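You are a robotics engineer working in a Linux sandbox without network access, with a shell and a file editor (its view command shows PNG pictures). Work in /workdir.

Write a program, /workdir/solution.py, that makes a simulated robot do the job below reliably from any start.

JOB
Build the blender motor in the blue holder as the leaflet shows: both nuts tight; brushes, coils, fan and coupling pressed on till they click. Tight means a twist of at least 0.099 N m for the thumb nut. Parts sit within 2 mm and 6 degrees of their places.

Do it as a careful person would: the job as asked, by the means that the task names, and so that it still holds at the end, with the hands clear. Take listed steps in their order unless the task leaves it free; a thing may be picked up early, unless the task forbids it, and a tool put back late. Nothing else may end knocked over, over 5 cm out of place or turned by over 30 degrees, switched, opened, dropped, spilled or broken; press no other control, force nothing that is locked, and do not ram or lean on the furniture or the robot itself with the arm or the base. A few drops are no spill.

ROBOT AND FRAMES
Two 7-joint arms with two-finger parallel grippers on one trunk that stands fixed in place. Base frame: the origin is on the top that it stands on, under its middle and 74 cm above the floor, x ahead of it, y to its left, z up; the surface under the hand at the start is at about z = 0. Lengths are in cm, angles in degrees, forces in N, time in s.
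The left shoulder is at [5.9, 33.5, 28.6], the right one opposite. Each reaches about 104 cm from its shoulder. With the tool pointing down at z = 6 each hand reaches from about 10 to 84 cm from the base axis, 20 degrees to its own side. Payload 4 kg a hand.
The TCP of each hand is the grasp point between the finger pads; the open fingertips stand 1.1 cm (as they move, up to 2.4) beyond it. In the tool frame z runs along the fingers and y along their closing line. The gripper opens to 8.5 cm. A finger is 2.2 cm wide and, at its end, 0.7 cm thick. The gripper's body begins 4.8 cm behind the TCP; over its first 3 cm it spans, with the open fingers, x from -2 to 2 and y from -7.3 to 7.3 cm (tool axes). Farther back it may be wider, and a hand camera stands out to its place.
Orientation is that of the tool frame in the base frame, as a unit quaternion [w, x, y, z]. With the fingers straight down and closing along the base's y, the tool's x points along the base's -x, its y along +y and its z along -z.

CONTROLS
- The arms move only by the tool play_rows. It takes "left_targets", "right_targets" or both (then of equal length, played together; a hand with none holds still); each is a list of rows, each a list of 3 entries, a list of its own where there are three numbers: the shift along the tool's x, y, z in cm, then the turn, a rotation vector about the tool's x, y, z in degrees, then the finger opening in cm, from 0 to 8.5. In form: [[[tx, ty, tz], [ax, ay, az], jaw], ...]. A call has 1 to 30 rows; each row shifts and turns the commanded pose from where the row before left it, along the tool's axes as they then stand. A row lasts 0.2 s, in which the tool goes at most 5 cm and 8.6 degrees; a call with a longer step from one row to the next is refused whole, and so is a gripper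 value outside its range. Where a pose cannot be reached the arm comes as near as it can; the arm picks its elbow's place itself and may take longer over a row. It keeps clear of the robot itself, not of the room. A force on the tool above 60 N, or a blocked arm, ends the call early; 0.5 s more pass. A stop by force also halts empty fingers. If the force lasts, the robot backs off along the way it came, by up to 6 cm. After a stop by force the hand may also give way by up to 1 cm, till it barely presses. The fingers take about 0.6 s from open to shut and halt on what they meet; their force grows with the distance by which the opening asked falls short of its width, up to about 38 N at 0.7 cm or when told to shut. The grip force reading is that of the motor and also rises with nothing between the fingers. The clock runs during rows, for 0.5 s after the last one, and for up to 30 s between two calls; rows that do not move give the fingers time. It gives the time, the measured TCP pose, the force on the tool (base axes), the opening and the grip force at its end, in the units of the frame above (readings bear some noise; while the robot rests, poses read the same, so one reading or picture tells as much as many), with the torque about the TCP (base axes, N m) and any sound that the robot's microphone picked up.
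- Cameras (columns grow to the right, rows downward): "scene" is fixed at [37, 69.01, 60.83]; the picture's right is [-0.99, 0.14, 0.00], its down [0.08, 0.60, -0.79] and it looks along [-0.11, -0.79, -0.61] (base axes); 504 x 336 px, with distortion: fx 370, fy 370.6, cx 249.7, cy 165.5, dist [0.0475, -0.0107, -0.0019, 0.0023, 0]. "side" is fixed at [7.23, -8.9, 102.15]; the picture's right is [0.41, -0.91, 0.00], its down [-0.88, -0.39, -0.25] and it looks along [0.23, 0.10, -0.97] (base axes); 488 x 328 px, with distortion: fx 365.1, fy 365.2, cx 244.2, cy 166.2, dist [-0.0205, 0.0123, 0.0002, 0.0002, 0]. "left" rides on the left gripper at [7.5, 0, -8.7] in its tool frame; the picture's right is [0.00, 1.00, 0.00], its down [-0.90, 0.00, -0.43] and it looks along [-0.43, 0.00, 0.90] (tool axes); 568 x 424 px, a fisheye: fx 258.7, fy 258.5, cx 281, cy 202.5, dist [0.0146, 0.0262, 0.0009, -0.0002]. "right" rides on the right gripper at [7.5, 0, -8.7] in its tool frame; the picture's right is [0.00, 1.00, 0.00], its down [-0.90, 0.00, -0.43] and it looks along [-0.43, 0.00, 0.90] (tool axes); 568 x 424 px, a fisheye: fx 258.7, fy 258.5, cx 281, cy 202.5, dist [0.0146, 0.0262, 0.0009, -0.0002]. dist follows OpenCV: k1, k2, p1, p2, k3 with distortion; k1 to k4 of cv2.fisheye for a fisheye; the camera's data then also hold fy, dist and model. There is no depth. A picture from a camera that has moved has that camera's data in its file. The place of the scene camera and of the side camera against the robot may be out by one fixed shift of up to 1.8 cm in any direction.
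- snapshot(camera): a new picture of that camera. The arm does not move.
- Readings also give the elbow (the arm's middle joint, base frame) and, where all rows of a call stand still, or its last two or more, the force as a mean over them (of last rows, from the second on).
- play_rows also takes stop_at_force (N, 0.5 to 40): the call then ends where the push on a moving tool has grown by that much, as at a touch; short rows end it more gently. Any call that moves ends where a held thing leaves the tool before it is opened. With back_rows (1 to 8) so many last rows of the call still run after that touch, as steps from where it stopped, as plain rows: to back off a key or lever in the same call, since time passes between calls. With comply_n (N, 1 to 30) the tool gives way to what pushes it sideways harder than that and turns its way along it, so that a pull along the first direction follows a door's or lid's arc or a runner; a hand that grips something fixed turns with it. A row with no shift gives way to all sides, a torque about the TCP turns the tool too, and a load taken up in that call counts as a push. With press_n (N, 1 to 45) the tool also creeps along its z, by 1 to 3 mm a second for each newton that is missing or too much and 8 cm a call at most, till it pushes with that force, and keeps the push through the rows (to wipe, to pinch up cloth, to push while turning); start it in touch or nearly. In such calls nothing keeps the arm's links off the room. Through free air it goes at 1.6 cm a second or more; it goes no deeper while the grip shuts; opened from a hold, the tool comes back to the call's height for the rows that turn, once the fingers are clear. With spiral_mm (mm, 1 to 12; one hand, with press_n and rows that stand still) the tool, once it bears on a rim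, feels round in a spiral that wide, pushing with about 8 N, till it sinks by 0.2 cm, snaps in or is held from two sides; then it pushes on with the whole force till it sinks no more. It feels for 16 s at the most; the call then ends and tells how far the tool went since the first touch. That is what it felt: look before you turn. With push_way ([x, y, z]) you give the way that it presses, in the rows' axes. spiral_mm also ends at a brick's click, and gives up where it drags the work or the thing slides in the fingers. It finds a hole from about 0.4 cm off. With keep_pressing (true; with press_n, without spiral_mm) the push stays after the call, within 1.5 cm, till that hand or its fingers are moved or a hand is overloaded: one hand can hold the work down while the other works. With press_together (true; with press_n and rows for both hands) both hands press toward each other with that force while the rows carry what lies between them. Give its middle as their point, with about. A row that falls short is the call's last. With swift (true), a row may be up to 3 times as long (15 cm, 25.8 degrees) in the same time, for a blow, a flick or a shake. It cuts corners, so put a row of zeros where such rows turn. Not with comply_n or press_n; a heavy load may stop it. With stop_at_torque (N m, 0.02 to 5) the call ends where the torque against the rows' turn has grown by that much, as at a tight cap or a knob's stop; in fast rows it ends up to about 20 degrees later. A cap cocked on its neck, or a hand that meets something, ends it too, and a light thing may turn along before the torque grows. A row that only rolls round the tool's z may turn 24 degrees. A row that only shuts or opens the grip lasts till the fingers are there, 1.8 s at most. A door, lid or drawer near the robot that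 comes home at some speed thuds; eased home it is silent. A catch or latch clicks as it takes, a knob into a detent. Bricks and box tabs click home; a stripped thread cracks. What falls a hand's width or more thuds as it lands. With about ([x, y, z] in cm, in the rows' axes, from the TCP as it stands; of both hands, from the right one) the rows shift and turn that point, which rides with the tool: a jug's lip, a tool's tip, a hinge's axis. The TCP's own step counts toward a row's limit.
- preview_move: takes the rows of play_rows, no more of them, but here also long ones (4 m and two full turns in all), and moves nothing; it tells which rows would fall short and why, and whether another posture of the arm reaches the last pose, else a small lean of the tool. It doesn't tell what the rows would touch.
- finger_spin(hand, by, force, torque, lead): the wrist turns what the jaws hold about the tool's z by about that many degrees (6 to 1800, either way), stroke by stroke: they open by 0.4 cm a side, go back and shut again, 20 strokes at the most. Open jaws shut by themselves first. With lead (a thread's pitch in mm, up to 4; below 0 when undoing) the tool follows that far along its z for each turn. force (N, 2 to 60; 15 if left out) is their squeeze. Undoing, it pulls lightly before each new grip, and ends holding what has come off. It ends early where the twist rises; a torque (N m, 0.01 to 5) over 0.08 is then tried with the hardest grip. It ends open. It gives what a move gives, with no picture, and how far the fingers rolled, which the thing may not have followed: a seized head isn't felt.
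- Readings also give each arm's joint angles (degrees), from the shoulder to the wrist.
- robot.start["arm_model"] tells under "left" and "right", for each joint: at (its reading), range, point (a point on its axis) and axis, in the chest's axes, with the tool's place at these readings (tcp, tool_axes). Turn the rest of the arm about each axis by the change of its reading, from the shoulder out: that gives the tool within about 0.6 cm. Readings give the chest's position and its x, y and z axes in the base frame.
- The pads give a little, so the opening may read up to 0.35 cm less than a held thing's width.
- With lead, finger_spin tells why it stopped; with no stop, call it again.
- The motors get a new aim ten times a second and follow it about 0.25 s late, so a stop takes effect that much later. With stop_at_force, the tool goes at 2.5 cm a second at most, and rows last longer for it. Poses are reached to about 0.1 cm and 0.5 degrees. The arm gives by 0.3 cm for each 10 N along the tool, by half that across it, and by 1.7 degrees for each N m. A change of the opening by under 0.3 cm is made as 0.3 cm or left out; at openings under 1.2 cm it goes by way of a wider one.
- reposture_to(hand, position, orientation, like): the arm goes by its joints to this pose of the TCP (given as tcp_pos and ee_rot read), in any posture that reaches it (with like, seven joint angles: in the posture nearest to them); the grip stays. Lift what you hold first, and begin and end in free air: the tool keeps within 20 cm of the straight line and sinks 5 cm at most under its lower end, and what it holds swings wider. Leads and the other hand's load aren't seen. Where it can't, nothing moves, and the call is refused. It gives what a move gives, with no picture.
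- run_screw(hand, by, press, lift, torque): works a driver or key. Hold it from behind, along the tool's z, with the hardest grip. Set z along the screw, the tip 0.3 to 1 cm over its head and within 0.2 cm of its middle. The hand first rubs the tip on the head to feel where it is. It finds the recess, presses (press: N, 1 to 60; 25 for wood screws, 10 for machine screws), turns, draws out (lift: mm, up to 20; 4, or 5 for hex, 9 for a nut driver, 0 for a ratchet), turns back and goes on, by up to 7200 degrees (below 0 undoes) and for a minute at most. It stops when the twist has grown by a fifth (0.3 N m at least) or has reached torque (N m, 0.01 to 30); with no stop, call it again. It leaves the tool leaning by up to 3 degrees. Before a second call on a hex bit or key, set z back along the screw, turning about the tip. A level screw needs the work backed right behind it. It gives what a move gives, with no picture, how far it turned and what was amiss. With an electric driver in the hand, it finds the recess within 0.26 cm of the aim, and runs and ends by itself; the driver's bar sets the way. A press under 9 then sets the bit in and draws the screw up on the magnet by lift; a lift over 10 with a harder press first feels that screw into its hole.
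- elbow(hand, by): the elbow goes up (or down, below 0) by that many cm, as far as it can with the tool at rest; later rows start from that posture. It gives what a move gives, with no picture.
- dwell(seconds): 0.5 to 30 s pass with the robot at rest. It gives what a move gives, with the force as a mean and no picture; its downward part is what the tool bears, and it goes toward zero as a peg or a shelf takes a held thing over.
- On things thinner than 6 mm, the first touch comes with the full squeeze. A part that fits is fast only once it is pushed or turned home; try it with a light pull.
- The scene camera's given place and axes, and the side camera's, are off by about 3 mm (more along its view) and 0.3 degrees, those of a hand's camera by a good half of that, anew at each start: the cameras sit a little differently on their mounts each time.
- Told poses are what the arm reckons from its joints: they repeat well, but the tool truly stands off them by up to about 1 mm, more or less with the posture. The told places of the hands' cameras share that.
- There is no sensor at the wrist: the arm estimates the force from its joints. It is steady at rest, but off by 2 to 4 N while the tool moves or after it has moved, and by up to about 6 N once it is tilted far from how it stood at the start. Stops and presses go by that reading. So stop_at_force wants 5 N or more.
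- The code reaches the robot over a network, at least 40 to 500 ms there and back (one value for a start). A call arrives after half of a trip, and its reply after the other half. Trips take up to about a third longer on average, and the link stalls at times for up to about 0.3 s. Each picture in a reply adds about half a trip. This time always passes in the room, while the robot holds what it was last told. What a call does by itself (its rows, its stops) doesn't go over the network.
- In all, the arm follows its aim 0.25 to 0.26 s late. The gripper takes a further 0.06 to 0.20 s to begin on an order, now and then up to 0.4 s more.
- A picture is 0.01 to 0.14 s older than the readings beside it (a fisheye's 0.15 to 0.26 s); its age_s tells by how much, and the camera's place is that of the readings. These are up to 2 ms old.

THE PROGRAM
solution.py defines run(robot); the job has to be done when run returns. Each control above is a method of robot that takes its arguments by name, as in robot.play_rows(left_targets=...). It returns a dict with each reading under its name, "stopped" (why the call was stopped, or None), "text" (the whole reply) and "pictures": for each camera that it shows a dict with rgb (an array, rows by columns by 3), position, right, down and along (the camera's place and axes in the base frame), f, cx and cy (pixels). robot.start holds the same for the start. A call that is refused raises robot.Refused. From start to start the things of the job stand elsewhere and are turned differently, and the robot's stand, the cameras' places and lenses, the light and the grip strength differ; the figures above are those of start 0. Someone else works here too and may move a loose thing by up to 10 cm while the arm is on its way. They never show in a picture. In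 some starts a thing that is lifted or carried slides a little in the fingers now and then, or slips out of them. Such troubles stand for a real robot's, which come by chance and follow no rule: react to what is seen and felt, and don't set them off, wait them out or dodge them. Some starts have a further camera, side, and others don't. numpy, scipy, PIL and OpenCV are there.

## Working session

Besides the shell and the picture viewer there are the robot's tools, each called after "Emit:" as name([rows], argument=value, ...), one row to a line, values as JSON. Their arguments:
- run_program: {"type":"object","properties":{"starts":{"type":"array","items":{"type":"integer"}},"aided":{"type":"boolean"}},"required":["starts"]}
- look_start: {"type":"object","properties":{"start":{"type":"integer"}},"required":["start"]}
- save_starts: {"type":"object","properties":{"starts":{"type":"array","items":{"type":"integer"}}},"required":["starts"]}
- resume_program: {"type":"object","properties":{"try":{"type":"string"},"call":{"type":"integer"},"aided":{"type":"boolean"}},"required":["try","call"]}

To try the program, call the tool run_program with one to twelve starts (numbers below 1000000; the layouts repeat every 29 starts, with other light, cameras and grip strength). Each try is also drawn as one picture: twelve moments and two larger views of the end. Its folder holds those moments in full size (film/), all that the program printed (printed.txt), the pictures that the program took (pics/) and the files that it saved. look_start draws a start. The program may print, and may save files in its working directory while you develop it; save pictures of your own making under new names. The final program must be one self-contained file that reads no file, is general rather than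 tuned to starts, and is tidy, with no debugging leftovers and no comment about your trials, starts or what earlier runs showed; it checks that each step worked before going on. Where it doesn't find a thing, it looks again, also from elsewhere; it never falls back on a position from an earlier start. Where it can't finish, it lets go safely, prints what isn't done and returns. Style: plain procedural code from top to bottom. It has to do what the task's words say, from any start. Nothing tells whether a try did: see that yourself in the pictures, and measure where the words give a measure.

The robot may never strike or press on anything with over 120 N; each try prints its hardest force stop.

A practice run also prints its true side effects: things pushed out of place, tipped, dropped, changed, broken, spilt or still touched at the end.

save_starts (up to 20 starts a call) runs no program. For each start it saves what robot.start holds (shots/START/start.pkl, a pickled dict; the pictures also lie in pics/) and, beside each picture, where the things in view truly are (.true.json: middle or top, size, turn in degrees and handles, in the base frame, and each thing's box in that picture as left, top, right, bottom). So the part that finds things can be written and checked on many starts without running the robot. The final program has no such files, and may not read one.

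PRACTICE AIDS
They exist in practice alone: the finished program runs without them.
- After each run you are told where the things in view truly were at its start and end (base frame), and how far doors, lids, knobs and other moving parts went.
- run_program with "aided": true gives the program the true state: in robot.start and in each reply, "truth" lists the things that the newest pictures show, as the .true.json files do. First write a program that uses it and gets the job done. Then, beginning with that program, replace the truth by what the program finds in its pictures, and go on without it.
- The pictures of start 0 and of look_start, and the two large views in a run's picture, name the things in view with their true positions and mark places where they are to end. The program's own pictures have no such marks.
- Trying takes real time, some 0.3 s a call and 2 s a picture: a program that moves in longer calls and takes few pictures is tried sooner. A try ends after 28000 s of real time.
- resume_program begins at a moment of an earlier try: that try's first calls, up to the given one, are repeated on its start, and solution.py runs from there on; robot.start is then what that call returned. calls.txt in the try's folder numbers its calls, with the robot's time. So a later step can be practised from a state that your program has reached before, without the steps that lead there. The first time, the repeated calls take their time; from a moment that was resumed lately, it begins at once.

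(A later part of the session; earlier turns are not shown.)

```bash
cd /workdir/dev; cat m6_find.py m8_look.py
```

```text
# ---------------------------------------------------------------- finding things by their colours

# For each material the mean and the spread of: log brightness, red over green, blue over green.
COLOURS = np.array([
    [0, 0, 0, 9, 9, 9], [-1.6, 0, 0.03, 0.42, 0.1, 0.08], [-0.8, 0.18, -0.38, 0.45, 0.17, 0.13], [-0.95, 0.5, -0.3, 0.4, 0.2, 0.13],
    [-0.65, 0.5, 0.02, 0.4, 0.25, 0.05], [-0.8, 0.62, -0.18, 0.33, 0.22, 0.12], [-0.95, 0.38, -0.13, 0.25, 0.12, 0.05],
    [-1.0, 0.02, -0.04, 0.35, 0.08, 0.07], [-0.45, -0.01, 0.01, 0.35, 0.06, 0.04], [-0.15, 0, 0, 0.24, 0.035, 0.035],
    [-0.2, 0.02, -0.06, 0.27, 0.035, 0.035], [-0.65, -0.19, 0.25, 0.2, 0.05, 0.06], [-0.5, -0.47, 0.25, 0.24, 0.08, 0.06],
    [-0.72, -0.28, -0.17, 0.27, 0.07, 0.05]], np.float32)
MAT_COLOUR = np.float32([0.39, 0.55, 0.455])
BENCH = np.array([[-6, -62], [106, 62]])      # the part of the bench that is searched


def mat_colour(view):
    """The colour of the green mat in a view, which tells its exposure and its colour cast."""
    pixels = np.stack(np.meshgrid(np.arange(20, 548, 6), np.arange(4, 270, 6)), -1).reshape(-1, 2)
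    eye, ways, colours = view['pose'][:3, 3], rays(view, pixels), sample(view['image'], pixels)
    spots = eye + ways * eye[2] / np.maximum(-ways[:, 2:], 1e-3)
    green = (colours[:, 1] > 1.15 * colours[:, 0]) & (colours[:, 1] > 1.03 * colours[:, 2]) & (colours[:, 1] > 0.15)
    middle_of_bench = (np.abs(spots[:, :2] - [50, 0]) < [50, 30]).all(1)
    usable = green & middle_of_bench if (green & middle_of_bench).sum() > 40 else green
    return np.median(colours[usable], 0) if usable.any() else MAT_COLOUR


def suitability(view):
    """How well each pixel suits each material, from 0 to 1 for the likeliest."""
    if 'suitability' not in view:
        red, green, blue = np.moveaxis(view['image'] * (MAT_COLOUR / mat_colour(view)), 2, 0)
        grey = (red + green + blue) / 3
        traits = np.stack([np.log(grey + 0.03), (red - green) / (grey + 0.1), (blue - green) / (grey + 0.1)], -1)
        odds = np.stack([(1 + (((traits - row[:3]) / row[3:]) ** 2).sum(-1) / 6) ** -2.25 / row[3:].prod() ** 0.5 for row in COLOURS])
        view['suitability'] = odds / odds.max(0)
    return view['suitability']


def cover(view, things, materials=range(14)):
    """The pixels that the things' prisms of these materials cover, with a small margin."""
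    mask = np.zeros(view['image'].shape[:2], np.uint8)
    for thing in things:
        for prism, rim in zip(thing['shape']['solids'], thing['shape']['rims']):
            pixels = project(view, apply(thing['pose'], rim))
            pixels = pixels[np.linalg.norm(pixels - view['centre'], axis=1) < 1.35 * view['focal'][0]]
            if prism[8] in materials and len(pixels):
                cv2.fillConvexPoly(mask, cv2.convexHull(np.rint(pixels).astype(np.int32)), 1)
    return cv2.dilate(mask, np.ones((3, 3), np.uint8)) > 0


def unblocked(view, things=()):
    """1 for the pixels that show neither the hand, nor these things, nor the picture's dark corners."""
    rows, columns = np.indices(view['image'].shape[:2])
    mask = (np.hypot(columns - view['centre'][0], rows - view['centre'][1]) < 1.05 * view['focal'][0]) & ~cover(view, view['hand'] + list(things))
    mask[[0, 1, -2, -1]] = False
    return mask.astype(np.float32)


def bench_grid(cell, height):
    xs, ys = (np.arange(low, high, cell, dtype=np.float32) for low, high in BENCH.T)
    return np.stack(np.meshgrid(xs, ys, [height], indexing='ij'), -1)[:, :, 0]


def mean_over_views(views, maps, points):
    """The mean of the maps' values at points. A map holds a weight in its last channel; nearer views count more."""
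    total = 0
    for view, values in zip(views, maps):
        seen = sample(values, project(view, points))
        weight = np.maximum(seen[..., -1:], 0) * np.minimum(45 ** 2 / ((points - view['pose'][:3, 3]) ** 2).sum(-1, keepdims=True), 1.5)
        total = total + np.concatenate([seen[..., :-1] * weight, weight], -1)
    return total[..., :-1] / (total[..., -1:] + 0.3)


def pattern(kind, lean):
    """What a fixture with its contents shows from above: groups of points, each with a height, a material and a weight."""
    random, groups = np.random.default_rng(0), []
    pieces = [(kind, lean, 1.0)] + [(name, shift(*place), 0.4 / len(CONTENTS[kind]) ** 0.5) for name, *place in CONTENTS[kind]]
    for name, pose, weight in pieces:
        tops = SHAPES[name]['faces'][SHAPES[name]['faces'][:, 5] > 0.5]
        tops = tops[random.permutation(len(tops))[:int(120 * weight)]]
        groups += [(point, material, weight / len(tops)) for point, material in zip(apply(pose, tops[:, :3]), tops[:, 6].astype(int))]
    half = SHAPES[kind]['half'] + 1.0
    border = apply(lean, outline(box(half[0], half[1], 0, 0, MAT)[0], half[0] / 8)[0])
    return groups + [(point, MAT, 1 / len(border)) for point in border]


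def find_fixture(kind, views):
    """The place on the bench where a fixture matches the views best, and how well its edges fit there."""
    cell, margin, lean = 0.6, 50, LEANING if kind == 'leaflet' else np.eye(4)
    points, layers = pattern(kind, lean), {}
    keys = [(round(point[2]) if point[2] < 3 else 3 * round(point[2] / 3), material) for point, material, _ in points]
    for material in {material for _, material in keys}:
        maps = [np.dstack([suitability(view)[material], view['unblocked']]) for view in views]
        for key in {key for key in keys if key[1] == material}:
            layers[key] = np.pad(mean_over_views(views, maps, bench_grid(cell, key[0]))[..., 0].astype(np.float32), margin)
    grid, best = bench_grid(cell, 0), (-1, None)
    for yaw in range(0, 360, 4):
        score, steps = 0, np.rint(apply(turn(Z, yaw), [point for point, _, _ in points]) / cell).astype(int) + margin
        for (i, j, _), key, (_, _, weight) in zip(steps, keys, points):
            score += weight * layers[key][i:i + grid.shape[0], j:j + grid.shape[1]]
        if score.max() > best[0]:
            best = score.max(), frame(grid.reshape(-1, 3)[score.argmax()]) @ turn(Z, yaw)
    pose, quality = fit(SHAPES[kind], best[1] @ lean, views, [0.4, 0.4, 0, 0, 0, 2], world['things'])
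    log('fixture', kind, best[0], best[1][:2, 3], heading(best[1][:3, 0]), '->', (pose @ inverse(lean))[:3, 3], heading(pose[:3, 0]), 'q', quality)  #dbg
    return pose, quality


def evidence(view, things):
    """For each material, by how much it explains each pixel better than the mat and the things do: from -1 to 1."""
    covers = np.array([cover(view, things, [material]) for material in range(len(COLOURS))])
    covers[MAT] = ~minimum_filter(covers.any(0), 9)
    return (suitability(view) - (suitability(view) * covers).max(0)) * view['unblocked']


def likely_spots(kind, views):
    """The spots where the views show something of this kind's colours that no known thing explains, the clearest first."""
    cell, things = 0.3, standing()
    materials = np.unique(SHAPES[kind]['solids'][:, 8]).astype(int)
    maps = [np.dstack([evidence(view, things)[materials].max(0), view['unblocked']]) for view in views]
    grids = np.array([bench_grid(cell, height) for height in (0.6, 1.2, 1.9)])
    relief = np.zeros(grids.shape[1:3], np.float32)
    for part in [thing for thing in things if thing['kind'] in BROAD]:
        points = apply(part['pose'], part['shape']['faces'][:, :3])
        cells = np.clip((points[:, :2] - BENCH[0]) / cell + 0.5, 0, np.array(relief.shape) - 1).astype(int)
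        np.maximum.at(relief, tuple(cells.T), points[:, 2])
    grids[..., 2] += relief
    size = max(0.3, 0.3 * SHAPES[kind]['reach']) / cell
    layers = [mean_over_views(views, maps, grid)[..., 0] for grid in grids]
    scores = np.array([cv2.GaussianBlur(layer, (0, 0), size) - cv2.GaussianBlur(layer, (0, 0), 4 * size) for layer in layers])
    peaks = (scores == maximum_filter(scores, (5, 7, 7))) & (scores > 0.3)
    spots, scores = grids[peaks], scores[peaks]
    free = np.all([gap(thing['shape'], apply(inverse(thing['pose']), spots)) > 0.3 for thing in things if thing['kind'] in BULKY], 0)
    # On the white tray the bridge has no colour of its own.
    pale = [outline_match(kind, views, middle(world['white tray']), 10)[:3, 3] + Z] if kind == 'bridge' else []
    return pale + [spots[index] for index in np.argsort(-scores) if free[index]]


@lru_cache(None)
def facets(kind):
    """Some points on a part's faces, their materials, directions all round, and how much each point shows toward each of these."""
    shape, random = SHAPES[kind], np.random.default_rng(0)
    rows = shape['faces'][random.permutation(len(shape['faces']))[:240]]
    height, yaw = np.linspace(-0.99, 0.99, 100), 2.4 * np.arange(100)
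    ways = np.column_stack([np.sqrt(1 - height ** 2) * np.cos(yaw), np.sqrt(1 - height ** 2) * np.sin(yaw), height])
    shown = np.array([np.maximum(rows[:, 3:6] @ way, 0) * ~hidden(rows[:, :3], 50 * way, [new_thing(kind, np.eye(4))]) for way in ways])
    return rows[:, :3].astype(np.float32), rows[:, 6].astype(int), ways, shown / shown.sum(1).mean()


def colour_match(kind, poses, views, maps):
    """How well the views' evidence speaks for a part at each of the poses: from about -1 to 1."""
    (points, materials, ways, shown), total = facets(kind), 0
    spread = points @ poses[:, :3, :3].transpose(0, 2, 1) + poses[:, None, :3, 3]
    for view, values in zip(views, maps):
        toward_eye = ((view['pose'][:3, 3] - spread.mean(1))[:, None] @ poses[:, :3, :3])[:, 0]
        pixels = np.clip(np.rint(project(view, spread)), 0, np.array(values.shape[:0:-1]) - 1).astype(int)
        total += (values[materials, pixels[..., 1], pixels[..., 0]] * shown[(toward_eye @ ways.T).argmax(1)]).sum(1)
    return total / len(views)


def floor_height(spot):
    """The height of what a part at this spot would rest on."""
    column = spot * [1, 1, 0] + np.arange(0.01, spot[2] + 0.5, 0.02)[:, None] * Z
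    filled = np.min([gap(thing['shape'], apply(inverse(thing['pose']), column)) for thing in standing()], 0) < 0
    return column[filled, 2].max(initial=-0.01) + 0.01


def best_match(kind, attitude, spot, views, maps, resting):
    """The pose near a spot at which a part's colours match best: resting in this attitude, or free and only about in it."""
    shape, random, floor = SHAPES[kind], np.random.default_rng(0), floor_height(spot)
    centres = spot + 0.3 * shape['reach'] * random.normal(size=(900, 3))
    turns = Rotation.from_rotvec(random.uniform(-np.pi, np.pi, (900, 1)) * Z)
    for spread in (1, 0.7, 0.5, 0.35, 0.25, 0.15):
        poses = np.tile(np.eye(4), (len(centres), 1, 1))
        poses[:, :3, :3] = turns.as_matrix() @ attitude[:3, :3]
        poses[:, :3, 3] = centres - poses[:, :3, :3] @ shape['middle']
        if resting:
            poses[:, 2, 3] = floor - lowest(new_thing(kind, attitude))
        scores = colour_match(kind, poses, views, maps) + 0.25 * turns.apply(Z)[:, 2]
        parents = np.repeat(np.argsort(-scores)[:15], 20)
        noise = spread * random.normal(size=(300, 6)) * (np.arange(300) % 20 > 0)[:, None] * [1, 1, 1, not resting, not resting, 1]
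        centres, turns = centres[parents] + 0.15 * shape['reach'] * noise[:, :3], Rotation.from_rotvec(0.3 * noise[:, 3:]) * turns[parents]
    return poses[scores.argmax()]


def outline_match(kind, views, centre, radius):
    """The upright pose round a centre at which the views show most of the edges of a flat part's top."""
    cell, shape, floor = 0.1, SHAPES[kind], floor_height(centre)
    rims = shape['edges'][shape['edges'][:, 5] == 0]
    rims = rims[np.abs(rims[:, 2] - TOPS[kind]) < 0.01]
    margin = int(shape['reach'] / cell) + 1
    steps = cell * np.arange(-int(radius / cell) - margin, int(radius / cell) + margin + 1)
    grid = np.stack(np.meshgrid(centre[0] + steps, centre[1] + steps, [floor + TOPS[kind]], indexing='ij'), -1)[:, :, 0]
    grey = mean_over_views(views, [np.dstack([view['image'].mean(2), view['unblocked']]) for view in views], grid)[..., 0]
    slope_x, slope_y = np.gradient(cv2.GaussianBlur(grey, (0, 0), 0.7))
    directions, best = (slope_x + 1j * slope_y) ** 2 / (slope_x ** 2 + slope_y ** 2 + 0.008 ** 2), (-np.inf, None)
    inner = grid[margin:-margin, margin:-margin]
    for yaw in range(0, 180, 3):
        points, normals = apply(turn(Z, yaw), rims[:, :3]), apply(turn(Z, yaw), rims[:, 6:9])
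        score = sum((directions[i:i + len(inner), j:j + len(inner)] * complex(normal[0], -normal[1]) ** 2).real
                    for (i, j, _), normal in zip(np.rint(points / cell).astype(int) + margin, normals))
        if score.max() > best[0]:
            best = score.max(), shift(*inner.reshape(-1, 3)[score.argmax(), :2], floor) @ turn(Z, yaw)
    log('outline', kind, best[0] / len(rims), best[1][:3, 3], heading(best[1][:3, 0]))  #dbg
    return best[1]


def at_rest(kind, pose):
    """The pose made level, and set on the floor, if it nearly is. A round part that does not stand is rolled till its y axis is level."""
    centre = frame(apply(pose, SHAPES[kind]['middle']))
    if kind in EITHER_WAY_UP and pose[2, 2] < 0:
        pose = centre @ turn(pose[:3, 0], 180) @ inverse(centre) @ pose
    up = pose[2, :3]
    if kind not in TWO_FOLD and abs(up[2]) < 0.97:
        pose = pose @ turn(Z, heading(up))
    nearest = pose[:3, np.abs(pose[2, :3]).argmax()] * np.sign(pose[2, np.abs(pose[2, :3]).argmax()])
    if nearest[2] < 0.98:
        return pose
    pose = centre @ turn(unit(np.cross(nearest, Z)), angle(nearest, Z)) @ inverse(centre) @ pose
    drop = lowest(new_thing(kind, pose)) - floor_height(centre[:3, 3])
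    return shift(z=-drop) @ pose if abs(drop) < 0.15 else pose


def recognise(kinds, spot, views, guess=None):
    """The part of one of these kinds that close views show at a spot, or None. A part that is guessed to be there is tried too."""
    things, best, part = standing(), 0.5, None
    if guess is not None:
        pose, quality = fit(guess['shape'], guess['pose'], views, usual_slack(guess), things)
        log('   ? guess', guess['kind'], quality)  #dbg
        if quality > SEEN:
            best, part = quality + 0.2, {**guess, 'pose': pose}
            part['dbg'] = 9, quality, best  #dbg
    maps = [evidence(view, things) for view in views]
    for view, values in zip(views, maps):
        eye, pixels = view['pose'][:3, 3], np.argwhere(view['unblocked'].T)
        pixels = pixels[np.linalg.norm(pixels - project(view, spot), axis=1) < 45]
        ways = rays(view, pixels)
        behind = hidden(eye + ways * (eye[2] - spot[2]) / np.maximum(-ways[:, 2:], 0.1), eye, things)
        values[:, pixels[behind, 1], pixels[behind, 0]] = 0
    for kind, attitude, resting in product(kinds, ATTITUDES, (True, False)):
        shape, lies_flat = SHAPES[kind], kind in TOPS and resting and attitude[2, 2] == 1
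        if lies_flat:
            pose = outline_match(kind, views, outline_match(kind, views, spot, 2.5)[:3, 3] + Z, 0.6)
        else:
            pose = best_match(kind, attitude, spot, views, maps, resting)
        pose, _ = fit(shape, pose, views, [0.15, 0.15, 0.05, 0, 0, 6] if resting else [0.1] * 3 + [4] * 3, things, 6)
        pose, quality = fit(shape, at_rest(kind, pose), views, [0.05, 0.05, 0, 0, 0, 2], things, 3)
        match = max(colour_match(kind, pose[None], views, maps)[0], 0.1 if lies_flat and kind == 'bridge' else 0)
        score = 0.5 * min(match, 0.6) + quality - 0.5 * abs(clearance(new_thing(kind, pose), things)) - 0.05 * (not resting)
        log('   ?', kind, resting, np.round(pose[2, :3], 2), apply(pose, SHAPES[kind]['middle']), 'match', match, 'q', quality, score)  #dbg
        if score > best and match > 0 and quality > SEEN:
            best, part = score, new_thing(kind, pose)
            part['dbg'] = match, quality, score  #dbg
    if part is not None and guess is not None and part['kind'] == guess['kind'] and distance(part['pose'], guess['pose']) < 0.4:
        return {**guess, **part}
    return part


# ---------------------------------------------------------------- looking for things

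# Two sets of stations from which to survey the bench: ahead, aside, height, and the tool's tilt and turn.
STATIONS = [[(20, 22, 36, 0, 0), (36, 14, 36, 0, 0), (54, 22, 36, 0, 0), (70, 14, 36, 25, 0)],
            [(20, 38, 34, 0, 90), (24, 12, 30, 0, 180), (44, 34, 32, 0, 90), (44, 4, 30, 0, 180), (64, 30, 32, 15, 90), (72, 6, 30, 30, 0)]]
SEEN = 0.38         # the share of a thing's edges that must match for it to count as seen


def survey(stations):
    """Views of the whole bench, first the left hand's and then the right hand's."""
    views = []
    for hand in HANDS:
        set_jaw(hand, 8.5)
        for ahead, aside, height, tilt, yaw in stations:
            with suppress(Trouble):
                travel(hand, [shift(ahead, aside * SIDE[hand], height) @ turn(Y, -tilt) @ turn(Z, 180 - yaw * SIDE[hand]) @ DOWN])
            views.append(look(hand))
    return views


def refit(thing, views, slack, reach=8):
    """Corrects a thing's pose if its edges show in the views. Returns whether they do."""
    pose, quality = fit(thing['shape'], thing['pose'], views, slack, standing(thing), reach)
    if quality < 0.52:
        farther, match = fit(thing['shape'], thing['pose'], views, 2.5 * np.array(slack), standing(thing), 2 * reach)
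        log('   wider', thing['kind'], quality, match, (farther - pose)[:3, 3])  #dbg
        if match > max(quality + 0.08, 0.48):
            pose, quality = farther, match
    log('fit', thing['kind'], [v['id'] for v in views], pose[:3, 3], 'moved', (pose - thing['pose'])[:3, 3], rotation_between(thing['pose'], pose), 'q', quality)  #dbg
    if quality > SEEN:
        for part in world['things'] if thing['kind'] == 'holder' else ():
            if 'place' in part:
                part['pose'] = pose @ part['place']
        thing['pose'] = pose
    return quality > SEEN


def usual_slack(part):
    return [0.15, 0.15, 0, 0, 0, 4] if np.abs(part['pose'][2, :3]).max() > 0.999 else [0.15] * 3 + [3] * 3


def find_fixtures(views):
    """Finds the leaflet, the trays, the stand and the holder, and the parts that stand in them."""
    for kind in CONTENTS:
        pose, quality = find_fixture(kind, views)
        if quality < SEEN:
            views += survey(STATIONS[1])
            pose, quality = find_fixture(kind, views)
        if quality < 0.8 * SEEN:
            raise Stuck('the %s was not found' % kind)
        world[kind] = new_thing(kind, pose)
        world['things'].append(world[kind])
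        if kind == 'leaflet':
            foot = pose @ inverse(LEANING)
            for view in views:
                view['unblocked'] = unblocked(view, [world[kind]])
            world['things'].append(new_thing('backdrop', frame(foot[:3, 3]) @ turn(Z, 90 * round(heading(foot[:3, 0]) / 90))))
        for name, *place in CONTENTS[kind]:
            part = new_thing(name, pose @ shift(*place))
            world['things' if refit(part, views, [0.35, 0.35, 0, 0, 0, 2 * (name in TWO_FOLD)], 6) else 'lost'].append(part)


def vantage(spot, depths):
    """A hand, and three poses of it from which its camera sees a spot closely and from different sides."""
    options, things = [], standing()
    for hand, depth, yaw, tilt in product(HANDS, depths, range(0, 360, 30), (0, 20, -20, 35)):
        poses = [frame(spot) @ turn(Z, yaw) @ turn(Y, tilt) @ DOWN @ frame(-world['mount'][hand][:3, 3] - depth * np.array(way))
                 for way in ((-0.4, 0.5, 1), (0.15, 0, 1.1), (-0.4, -0.5, 1))]
        strain, joints = best_posture(hand, poses)
        options.append((strain + 0.4 * depth + 0.05 * abs(tilt), hand, poses, joints))
    best = 99, None, []
    for cost, hand, poses, joints in sorted(options, key=lambda option: option[0]):
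        if cost >= best[0]:
            break
        cost += 4 * sum(hidden(spot[None] + 0.5 * Z, (pose @ world['mount'][hand])[:3, 3], things)[0] for pose in poses)
        if cost < best[0] and all(clearance(hand_at(pose, 8.5), things) > 1.2 and arm_clearance(hand, angles) > 1 for pose, angles in zip(poses, joints)):
            best = cost, hand, poses
    log('vantage', spot, best[:2])  #dbg
    return best[1:]


def views_of(spot, depths=(15, 20, 26, 33)):
    """Views of a spot from different sides, as far as a hand gets there."""
    (hand, poses), views = vantage(spot, depths), []
    for index in range(len(poses)):
        with suppress(Trouble):
            set_jaw(hand, 8.5)
            travel(hand, poses[index:])
            views.append(look(hand))
    for thing in standing():
        if thing['kind'] not in BULKY and 'place' not in thing and gap(thing['shape'], apply(inverse(thing['pose']), spot)) < 3:
            refit(thing, views, [0.15, 0.15, 0, 0, 0, 0.5], 6)
    return views


def two_views(hand):
    """Views from a little to the side, if there is room, and from where the tool stands."""
    here, views = world['aim'][hand], []
    for back, side in product((0, 3, 6, 9), (4, -4)):
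        behind, aside = here @ shift(z=-back), here @ shift(0, side, -back)
        if best_posture(hand, [here, aside])[0] < np.inf and line_is_clear(hand, behind, aside, 0.5, 0.5):
            way = [behind] if back else []
            for pose in way + [aside]:
                glide(hand, pose)
            views.append(look(hand))
            for pose in way + [here]:
                glide(hand, pose)
            break
    return views + [look(hand)]


def all_in_place(views, *but):
    """Whether the loose parts that should show well in the views do. Those that don't are forgotten."""
    gone = []
    for part in loose(*but):
        skin = apply(part['pose'], part['shape']['skin'][::9])
        near = [view for view in views if distance(view['pose'], part['pose']) < 30 and in_picture(view, middle(part))
                and hidden(skin, view['pose'][:3, 3], standing(part) + view['hand']).mean() < 0.4]
        if near and not refit(part, near, usual_slack(part), 5):
            gone.append(part)
    for part in gone:
        forget(part)
    return not gone


def missing():
    """The kinds of which a part is not accounted for."""
    return list(Counter(step[0] for step in STEPS) - Counter(thing['kind'] for thing in world['things']))


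def inspect(spot, views, guess=None):
    """Notes the missing part that close views show at a spot, if they show one."""
    log_inspect(missing(), spot, views)  #dbg
    part = recognise(missing(), spot, views, guess) if views else None
    log('inspect', spot, part and (part['kind'], middle(part), part['pose'][2, :3], np.array(part['dbg'])))  #dbg
    if part is not None:
        world['things'].append(part)


def follow_up(views, centre=0 * Z, radius=np.inf):
    """Inspects the spots round a centre where the views show something like a missing part, but none twice."""
    for kind in missing() if views else ():
        for spot in [spot for spot in likely_spots(kind, views) if np.linalg.norm(spot - centre) < radius][:7]:
            if kind in missing() and all(np.linalg.norm((spot - other)[:2]) > 1.2 for other in world['inspected']):
                world['inspected'].append(spot)
                inspect(spot, views_of(spot))


def search_near():
    """Looks for each lost part where it was last seen, and round there."""
    while world['lost']:
        part = world['lost'].pop()
        spot = middle(part) if clearance(part, standing()) < 0.5 else middle(part) * [1, 1, 0] + Z
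        if part['kind'] in missing():
            inspect(spot, views_of(spot), part)
        if part['kind'] in missing():
            follow_up(views_of(spot, (28, 33)), spot, 16)


def search_bench(kind):
    """Looks all over the bench for a missing part: first at new spots only, and then at all."""
    for _ in range(2):
        for stations in STATIONS:
            follow_up(survey(stations))
            if kind not in missing():
                return
        world['inspected'] = []
```

```bash
cd /workdir/dev; cat m7_grasp.py d_log.py an.py lg.sh sub.py
```

```text
# ---------------------------------------------------------------- choosing a grip
# A grip is the frame between two faces of a part, with y along the closing line; the width there; and half the faces' size.

def across(width, breadth, bottom, top, yaw=0):
    return turn(Z, yaw) @ shift(z=(bottom + top) / 2), width, breadth, (top - bottom) / 2


def end_to_end(length, radius):
    return shift(z=length / 2) @ turn(X, 90), length, radius, radius


# A part's first grip is the one to fit it with.
GRIPS = {
    'bearing': [across(2.1, 0, 0, 0.75), end_to_end(0.75, 0.7)],
    'long spacer': [across(1.14, 0, 0, 2.0), end_to_end(2.0, 0.4)],
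    'short spacer': [across(1.12, 0, 0, 1.0), end_to_end(1.0, 0.4)],
    'stator': [across(4.7, 1.0, 1.4, 3.4), across(5.6, 0, 1.4, 3.4, 90)],
    'rotor': [across(0.8, 0, 7.9, 9.85), across(2.86, 0, 2.4, 5.1)],
    'plate': [across(5.63, 0, 0, 0.4, 9), across(5.63, 0, 0, 0.4, 99)],      # on two of its rim's facets
    'brush': [across(1.2, 0.7, 0.5, 1.58, 90), across(1.68, 0.4, 0.7, 1.5), end_to_end(1.58, 0.25)],
    'bridge': [across(5.6, 0.7, 1.4, 1.9), across(5.76, 0, 0.4, 1.9, 90)],
    'nut': [across(1.32, 0, 0.3, 1.4), end_to_end(1.4, 0.3)],
    'coil': [across(1.2, 0, 0.5, 2.08), end_to_end(2.08, 0.18)],
    'fan': [across(4.4, 0, 0, 1.0)],
    'coupling': [across(2.0, 0, 0, 1.05), end_to_end(1.83, 0.6)],
}
TILTS = sorted({wrap(quarter + sign * tilt) for quarter in (0, 90, 180, 270) for sign in (1, -1) for tilt in (0, 12, 22, 30, 38, 45)})
OFFSETS = (0, -0.2, 0.2, -0.45, 0.45, -0.75, 0.75)
PLAY = 0.9          # by how much the fingers stand wider than a part that they go round
DROPS = (0, 0.35, 0.7)      # how high over the mat a part is let go where the fingertips would touch first
BACK_OFF = 6.0      # how far from a part the hand begins its approach


def twins(kind):
    """The turns that leave a part looking the same."""
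    return np.array([turn(Z, yaw) for yaw in range(0, 360, 180 if kind in TWO_FOLD else 30 if kind == 'fan' else 15)])


@lru_cache(None)
def holds(kind, number, tilt, offset):
    """The tool's poses in the part's frame, from a deep bite to a shallow one, each with the share of the faces that it covers."""
    centre, width, breadth, height = GRIPS[kind][number]
    sideways, up = np.meshgrid(np.linspace(-breadth, breadth, 5), np.linspace(-height, height, 15))
    points = apply(inverse(turn(Y, tilt) @ DOWN), np.column_stack([sideways.ravel(), 0 * up.ravel(), up.ravel()]))[:, [0, 2, 1]]
    options = []
    for bite in np.arange(min(points[:, 1].max(), 1.2) + 0.36, -0.8, -0.12):
        pad = np.array(box(1.1, 1.75, -1, 1, DARK, offset, bite - 1.75, radius=0.5))
        covered = np.clip(-prism_depths(pad, points) / 0.25, 0, 1).mean()
        hold = centre @ turn(Y, tilt) @ DOWN @ shift(offset, 0, bite - fingertips(width))
        hand = hand_at(hold, width + 0.3)
        if covered > 0.25 and gap(hand['shape'], apply(inverse(hand['pose']), SHAPES[kind]['skin'])).min() > 0:
            options.append((hold, covered))
    return options


def approach(pose):
    return [pose @ shift(z=-BACK_OFF), pose]


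def hand_fits(pose, widths, things):
    """Whether the fingers can get to this pose at the wider opening, and close there to the narrower one."""
    checks = ((0, widths[0]), (0, widths[1] + 0.2), (1, widths[1] + 0.2), (2.5, widths[1]), (BACK_OFF, widths[1]))
    return all(clearance(hand_at(pose @ shift(z=-back), width), things, 0.11) > 0.1 for back, width in checks)


def reachable(places, hold, most_lean):
    """Of a part's places, those where the tool, at this hold, points down and closes most nearly level; and how far it leans."""
    slopes = (places @ hold)[:, 2, :3]
    leans = np.degrees(np.arccos(np.clip(-slopes[:, 2], -1, 1)))
    usable = (leans < most_lean) & (np.abs(slopes[:, 1]) < 0.6)
    usable &= np.abs(slopes[:, 1]) < np.abs(slopes[usable, 1]).min(initial=1) + 0.1
    return places[usable], leans[usable].min(initial=np.inf)


def failures(hand, pose):
    """How often something has gone wrong when the hand made for about this pose."""
    return sum(hand == who and distance(pose, where) < 3 and np.linalg.norm(rotation_between(pose, where)) < 20 for who, where in world['failed'])


def best_stance(hand, places, options, widths, things, bound):
    """Of the places of a part, the cheapest for the hand to hold it at: its cost, the place and the deepest hold that fits."""
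    stances = [best_posture(hand, approach(place @ options[0][0])) for place in places]
    best = bound, None, None
    for index in np.argsort([strain for strain, _ in stances]):
        (strain, joints), place = stances[index], places[index]
        strain += 4 * failures(hand, place @ options[0][0])
        if (strain + 4 * (1 - options[0][1]) < best[0] and min(arm_clearance(hand, angles) for angles in joints) > 1
                and hand_fits(place @ options[-1][0], widths, things)):
            depth = next(depth for depth, (hold, _) in enumerate(options) if hand_fits(place @ hold, widths, things))
            best = min(best, (strain + 4 * (1 - options[depth][1]), place, depth), key=lambda stance: stance[0])
    return best


def plan_move(part, goals, numbers, most_lean=61, offsets=OFFSETS, play=PLAY, skews=(0,)):
    """The best way to take the part from where it lies to one of the goals with one of the grips, or None.

    A skew is a turn that the closing fingers give to the part.
    """
    kind, things, centre, ways = part['kind'], standing(part), frame(middle(part)), []
    poses = np.concatenate([centre @ turn(Z, skew) @ inverse(centre) @ part['pose'] @ twins(kind) for skew in skews])
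    if kind in EITHER_WAY_UP and part['pose'][2, 2] < 0.5:
        poses = np.concatenate([poses, poses @ frame(part['shape']['middle']) @ turn(X, 180) @ frame(-part['shape']['middle'])])
    for number, tilt in product(numbers, TILTS) if len(goals) else ():
        direction, width = GRIPS[kind][number][0] @ turn(Y, tilt) @ DOWN, GRIPS[kind][number][1]
        (starts, first_lean), (ends, last_lean) = reachable(poses, direction, 61), reachable(np.array(goals), direction, most_lean)
        for offset in offsets if len(starts) and len(ends) else ():
            options = [(hold, covered) for hold, covered in holds(kind, number, tilt, offset)
                       if min(lowest(hand_at(places[0] @ hold, width)) for places in (starts, ends)) > 0.1]
            if options:
                ways.append((number + (first_lean + last_lean) / 12 + abs(offset), starts, ends, options, (width, width + play), (number, tilt, offset)))
    best, plan = 30.0, None
    for (cost, starts, ends, options, widths, dbg), hand in product(sorted(ways, key=lambda way: way[0]), HANDS):
        least = 4 * (1 - options[0][1])
        if cost + 2 * least < best:
            first, start, depth = best_stance(hand, starts, options, widths, things, best - cost - least)
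            if start is not None:
                second, goal, shallower = best_stance(hand, ends, options[depth:], widths, things, best - cost - first)
                if goal is not None:
                    best = cost + first + second
                    plan = {'cost': best, 'hand': hand, 'twin': inverse(part['pose']) @ start, 'goal': goal,
                            'hold': options[depth + shallower][0], 'widths': widths}
                    plan['dbg'] = (best, *dbg, options[depth + shallower][1], play)  #dbg
    log('plan', kind, plan and (plan['hand'], np.array(plan['dbg']), 'to', plan['goal'][:3, 3].round(0), plan['goal'][2, :3].round(1)))  #dbg
    return plan


def easy_to_turn(part, place, things):
    """Whether a part that lies at this place can be reached with the tool leaning halfway toward its top."""
    toward_top = heading(place[:3, 2] if abs(place[2, 2]) < 0.5 else place[:3, 0])
    pose = frame(apply(place, part['shape']['middle'])) @ turn(Z, toward_top) @ turn(Y, 52) @ DOWN @ shift(z=-3.8)
    stances = [(hand, *best_posture(hand, approach(pose))) for hand in HANDS]
    return (any(strain < 2 and arm_clearance(hand, joints[0]) > 3 for hand, strain, joints in stances)
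            and all(clearance(hand_at(there, 3), things) > 0.4 for there in approach(pose)))


def free_places(part, attitude):
    """Poses in an attitude on the bare mat, with much room round them and near both the part and the holder."""
    spots, things = bench_grid(3, 1).reshape(-1, 3), standing(part)
    spots = spots[(np.abs(spots[:, :2] - [45, 0]) < [27, 40]).all(1)]
    room = np.min([gap(thing['shape'], apply(inverse(thing['pose']), spots)) - 4 * (thing['kind'] in BULKY) for thing in things], 0)
    detour = sum(np.linalg.norm(spots - middle(thing), axis=1) for thing in (part, world['holder']))
    costs, places = np.where(room > part['shape']['reach'] + 2, 0.15 * detour - np.minimum(room, 8), np.inf), []
    resting = frame(-apply(attitude, part['shape']['middle']) * [1, 1, 0] - Z * lowest({**part, 'pose': attitude})) @ attitude
    while len(places) < 36 and costs.min() < np.inf:
        spot = spots[costs.argmin()]
        turned = [shift(*spot[:2]) @ turn(Z, yaw) @ resting for yaw in range(0, 360, 30)]
        places += [place for place in turned if attitude[2, 2] > 0.5 or easy_to_turn(part, place, things)]
        costs[np.linalg.norm(spots - spot, axis=1) < 10] = np.inf
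    return places


def upright_places(part):
    """Where a part can be stood upright: the rotor in its stand, the others on the mat."""
    if part['kind'] == 'rotor':
        return list(world['stand']['pose'] @ shift(*CONTENTS['stand'][0][1:]) @ twins('rotor'))
    return free_places(part, np.eye(4))


def plan_regrip(part):
    """A move after which the part is easier to fit: stood upright, else turned toward that, else taken to where there is room."""
    def best_plan(places, drops=DROPS, **options):
        plans = [(plan_move(part, [shift(z=drop) @ place for place in places], range(len(GRIPS[part['kind']])), **options), drop) for drop in drops]
        return min([(plan['cost'] + 5 * drop, drop, plan) for plan, drop in plans if plan], default=[None])[-1]

    plan = best_plan(upright_places(part), DROPS[:1] if part['kind'] in ('brush', 'coil', 'rotor', 'nut', 'long spacer') else DROPS)
    if plan is None and part['pose'][2, 2] < -0.3:
        plan = best_plan(free_places(part, turn(Y, 90)) + free_places(part, turn(Y, -90)))
    if plan is None:
        places = free_places(part, max(ATTITUDES + [turn(Y, -90), turn(X, -90)], key=lambda attitude: attitude[2, :3] @ part['pose'][2, :3]))
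        plan = best_plan(places) or best_plan(places, DROPS[1:2], play=0.4, skews=(0, 8, -8, 16, -16))
    return plan


import pickle, time, builtins
np.set_printoptions(precision=2, suppress=True, linewidth=200)
LOG = open('log.txt', 'w')
VIEWS = []
def log(*a): builtins.print(*[round(float(x), 3) if isinstance(x, (float, np.floating)) else x for x in a], file=LOG, flush=True)
CALLS = [0]
def log_act(control, arguments, reply):
    CALLS[0] += 1
    LAST_TRUTH[0] = reply.get('truth', [])
    hand = arguments.get('hand') or ('left' if 'left_targets' in arguments else 'right')
    extra = {k: (np.round(v, 2).tolist() if isinstance(v, (list, float)) else v) for k, v in arguments.items() if not k.endswith('_targets') and k not in ('hand', 'position', 'orientation', 'like')}
    rows = arguments.get(hand + '_targets', [])
    notes = [l for l in reply['text'].split('\n') if l and 'joints allow' not in l and not l.startswith('stops so far') and not any(l.startswith(k) for k in ('clock', 'left_', 'right_', 'chest'))]
    log('   .', CALLS[0], 't%.0f' % reply['clock'], control[:4], hand[0], len(rows), extra or '', np.array(reply[hand + '_tcp_pos']), 'F', np.round(reply[hand + '_ft_force'], 0), 'w', reply[hand + '_gripper_width'], reply[hand + '_finger_force'],
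        np.round(reply[hand + '_joint angles']).astype(int) if control == 'reposture_to' else '', reply['stopped'] or '', ' | '.join(notes))
def log_view(hand, view):
    CALLS[0] += 1
    view['id'] = len(VIEWS)
    VIEWS.append(view['id'])
    v = {k: view[k] for k in ('pose', 'focal', 'centre', 'dist', 'tool', 'id')}
    v['rgb'] = (view['image'] * 255).round().astype(np.uint8); v['opening'] = opening(hand); v['side'] = hand
    v['things'] = [(t['kind'], t['pose']) for t in world['things']]
    with open('views.pkl', 'ab') as f: pickle.dump(v, f)
    log('   . view', view['id'], hand)
def things_from_truth(T):
    names = {'wound stator': 'stator', 'wound rotor': 'rotor', 'brush plate': 'plate', 'bridge bracket': 'bridge', 'shaft bearing': 'bearing', 'long spacer': 'long spacer', 'short spacer': 'short spacer', 'thumb nut': 'nut', 'carbon brush': 'brush', 'choke coil': 'coil'}
    out = []
    for t in T:
        k = names[t['name']]
        pose = frame(t['centre']) @ turn(Z, t['yaw']) @ turn(Y, t['tilt']) @ frame(-SHAPES[k]['middle'])
        if t['tilt'] == 0: pose[2, 3] = t['foot_top_z'][0]
        out.append(new_thing(k, pose))
    return out


def save(kind, place):
    d = {k: v for k, v in world.items() if k not in ('robot', 'reading')}
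    shapes = [(t, t.pop('shape')) for t in world['things'] + world['lost']]
    pickle.dump((d, kind, place, len(VIEWS)), open('world%d.pkl' % CALLS[0], 'wb'))
    for t, shape in shapes: t['shape'] = shape


def restore(robot, fn):
    d, kind, place, _ = pickle.load(open(fn, 'rb'))
    world.update(d, robot=robot, reading=robot.start)
    for t in world['things'] + world['lost']: t['shape'] = SHAPES[t['kind']]
    CALLS[0] = int(fn.split('world')[-1][:-4])
    return kind, place


def log_inspect(kinds, spot, views):
    with open('inspect.pkl', 'ab') as f: pickle.dump((kinds, spot, [v['id'] for v in views], [(t['kind'], t['pose']) for t in standing()]), f)


def true_of(part, T):
    T = [t for t in T if part['kind'].split()[-1] in t['name']]
    return min(T, key=lambda t: np.linalg.norm(t['centre'] - middle(part))) if T else None


def log_truth(part):
    t = true_of(part, LAST_TRUTH[0])
    u = [u for u in LAST_TRUTH[0] if u['name'] == {'brush': 'brush plate', 'coil': 'bridge bracket'}.get(part['kind'], 'wound stator') and t and np.linalg.norm(np.subtract(u['centre'], t['centre'])[:2]) < 4]
    if t: log('truth', t['name'], 'off', t['centre'] - middle(part), 'tilt', t['tilt'], 'yaw', t['yaw'], 'z', t['foot_top_z'], *(('| host', np.subtract(t['centre'], u[0]['centre']) @ world['holder']['pose'][:3, :3], 'tilt', u[0]['tilt'], u[0]['foot_top_z']) if u else ()))


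def log_grip(hand, view, pose, quality):
    part, axes = world['held'][hand], view['tool'][:3, :3]
    old = view['tool'] @ part['in hand']; m = part['shape']['middle']
    wide, q = fit(part['shape'], old, [view], [0.25, 0.03, 0.25, 0.3, 4, 0.3], standing(), 12, axes)
    t = true_of(part, LAST_TRUTH[0])
    log('grip', part['kind'], view['id'], 'moved', (apply(pose, m) - apply(old, m)) @ axes, 'q', quality, '| wide', (apply(wide, m) - apply(old, m)) @ axes, (old[:3, :3] @ rotation_between(old, wide)) @ axes, 'q', q,
        *(('| true', (t['centre'] - apply(old, m)) @ axes, t['tilt']) if t else ()))


LAST_TRUTH = [[]]


def log_seat(part, views, place):
    name = {'brush': 'plate', 'coil': 'bridge'}.get(part['kind'])
    for seat in [t for t in world['things'] if t['kind'] == name and 'place' in t and place[2, 3] > 5]:
        H = world['holder']['pose']
        pose, q = fit(seat['shape'], seat['pose'], views, [0.08, 0.08, 0.01, 3 if name == 'plate' else 0.2, 0.2, 1], standing(seat), 6, H[:3, :3])
        spot = apply(inverse(seat['pose']) @ H, place[:3, 3] + 0.5 * Z)
        t = true_of(seat, LAST_TRUTH[0])
        log('seat', name, (apply(pose, spot) - apply(seat['pose'], spot)) @ H[:3, :3], (seat['pose'][:3, :3] @ rotation_between(seat['pose'], pose)) @ H[:3, :3], 'q', q, *(('true', (t['centre'] - middle(seat)) @ H[:3, :3], t['tilt']) if t else ()), 'tool x', views[-1]['tool'][:3, 0] @ H[:3, :3])
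import os,sys
_d='/workdir/dev/'
exec(''.join(open(f).read() for f in sorted(__import__('glob').glob(_d+'m[0-9]*_*.py')))+open(_d+'dbg.py').read())
def log(*a): pass
def stream(fn):
    out=[]
    with open(fn,'rb') as f:
        while True:
            try: out.append(pickle.load(f))
            except EOFError: return out
def rundir(n): return f'/workdir/runs/{n}' if os.path.isdir(f'/workdir/runs/{n}') else sorted(glob.glob(f'/workdir/runs/{n}*'))[-1]
def views(n):
    V=stream(rundir(n)+'/views.pkl')
    class Lazy(dict):
        def __missing__(s,k):
            if k=='image': return s['rgb'].astype(np.float32)/255
            if k=='hand': return [hand_at(s['tool'],s['opening'])]
            raise KeyError(k)
    return [Lazy(v) for v in V]
def full(v): return {**v,'image':v['image'],'hand':v['hand']}
def fits(n): return stream(rundir(n)+'/fits.pkl')
def survey(n):
    V=[full(v) for v in views(n)]; T,M=pickle.load(open(rundir(n)+'/truth.pkl','rb'))
    for v in V: v['pose']=v['tool']@M[v['side']]
    return V
NAMES={'wound stator':'stator','wound rotor':'rotor','brush plate':'plate','bridge bracket':'bridge','shaft bearing':'bearing','long spacer':'long spacer','short spacer':'short spacer','thumb nut':'nut','carbon brush':'brush','choke coil':'coil'}
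def truth(start):
    out=[]
    for f in sorted(glob.glob(f'/workdir/shots/{start%29}/pics/*.true.json')):
        d=json.load(open(f)); d=d if isinstance(d,list) else d['things']
        for t in d:
            if t['name'] in NAMES and not any(t['name']==u['name'] and t['centre']==u['centre'] for u in out): out.append(t)
    return out
def true_things(start):
    T=truth(start); tp=lambda t: shift(t['centre'][0],t['centre'][1],t['foot_top_z'][0])@turn(Z,t['yaw'])
    out=[new_thing(NAMES[t['name']],tp(t)) for t in T if NAMES[t['name']] not in('brush','coil')]
    g=lambda k:[t['pose'] for t in out if t['kind']==k]
    WT=g('stator')[0]@shift(5,4.75,-0.4); L=g('long spacer'); BT=max(L,key=lambda p:p[:3,3]@L[0][:3,1])@shift(z=-0.4)
    return out+[new_thing('white tray',WT),new_thing('blue tray',BT),new_thing('stand',g('rotor')[0]@shift(z=-0.7)),new_thing('fan',WT@shift(5,4.75,0.4)),new_thing('coupling',BT@shift(6.45,6.15,0.4))]
MN='HOLE DARK BRASS COPPER RED ORANGE BROWN IRON STEEL WHITE CREAM BLUE SKY MAT'.split()

def inspections(n):
    V=views(n); out=[]
    for kinds,spot,ids,things in stream(rundir(n)+'/inspect.pkl'):
        vs=[full(V[i]) for i in ids]; T=[new_thing(k,p) for k,p in things]
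        for v in vs: v['unblocked']=unblocked(v,[t for t in T if t['kind']=='leaflet'])
        out.append((kinds,spot,vs,T))
    return out
#!/bin/bash
# lg.sh run width from-pattern lines
d=$(ls -d /workdir/runs/${1} /workdir/runs/${1}_* 2>/dev/null | head -1); grep -v '\. view' $d/log.txt | sed -n "/${3:-.}/,\$p" | awk '!/^   \./ || /TOUCH|stopped|spiral|heard/' | grep -v 'present?\|   ?\|calibrate' | sed 's/the commanded pose.*got//; s/the commanded pose is now the measured one//; s/stopped in row//; s/(\(left\|right\) hand)//; s/the force on the tool changed by as much as was asked/TOUCH/; s/array(//g; s/np.float64//; s/.push_way.: \[[^]]*\]//; s/  */ /g; s/\[ /[/g; s/ \]/]/g; s/-0\. /0 /g; s/0\. /0 /g' | head -${4:-60} | cut -c1-${2:-200}
def sub(fn, a, b):
    s=open(fn).read(); assert s.count(a)==1, (fn, s.count(a), a); open(fn,'w').write(s.replace(a,b,1))
def subdef(fn, name, new):
    import re
    s=open(fn).read(); m=re.search(r'^def %s\(.*?(?=^\n\n|\Z)'%name, s, re.S|re.M); assert m,(fn,name)
    open(fn,'w').write(s[:m.start()]+new.strip('\n')+'\n'+s[m.end():])
```

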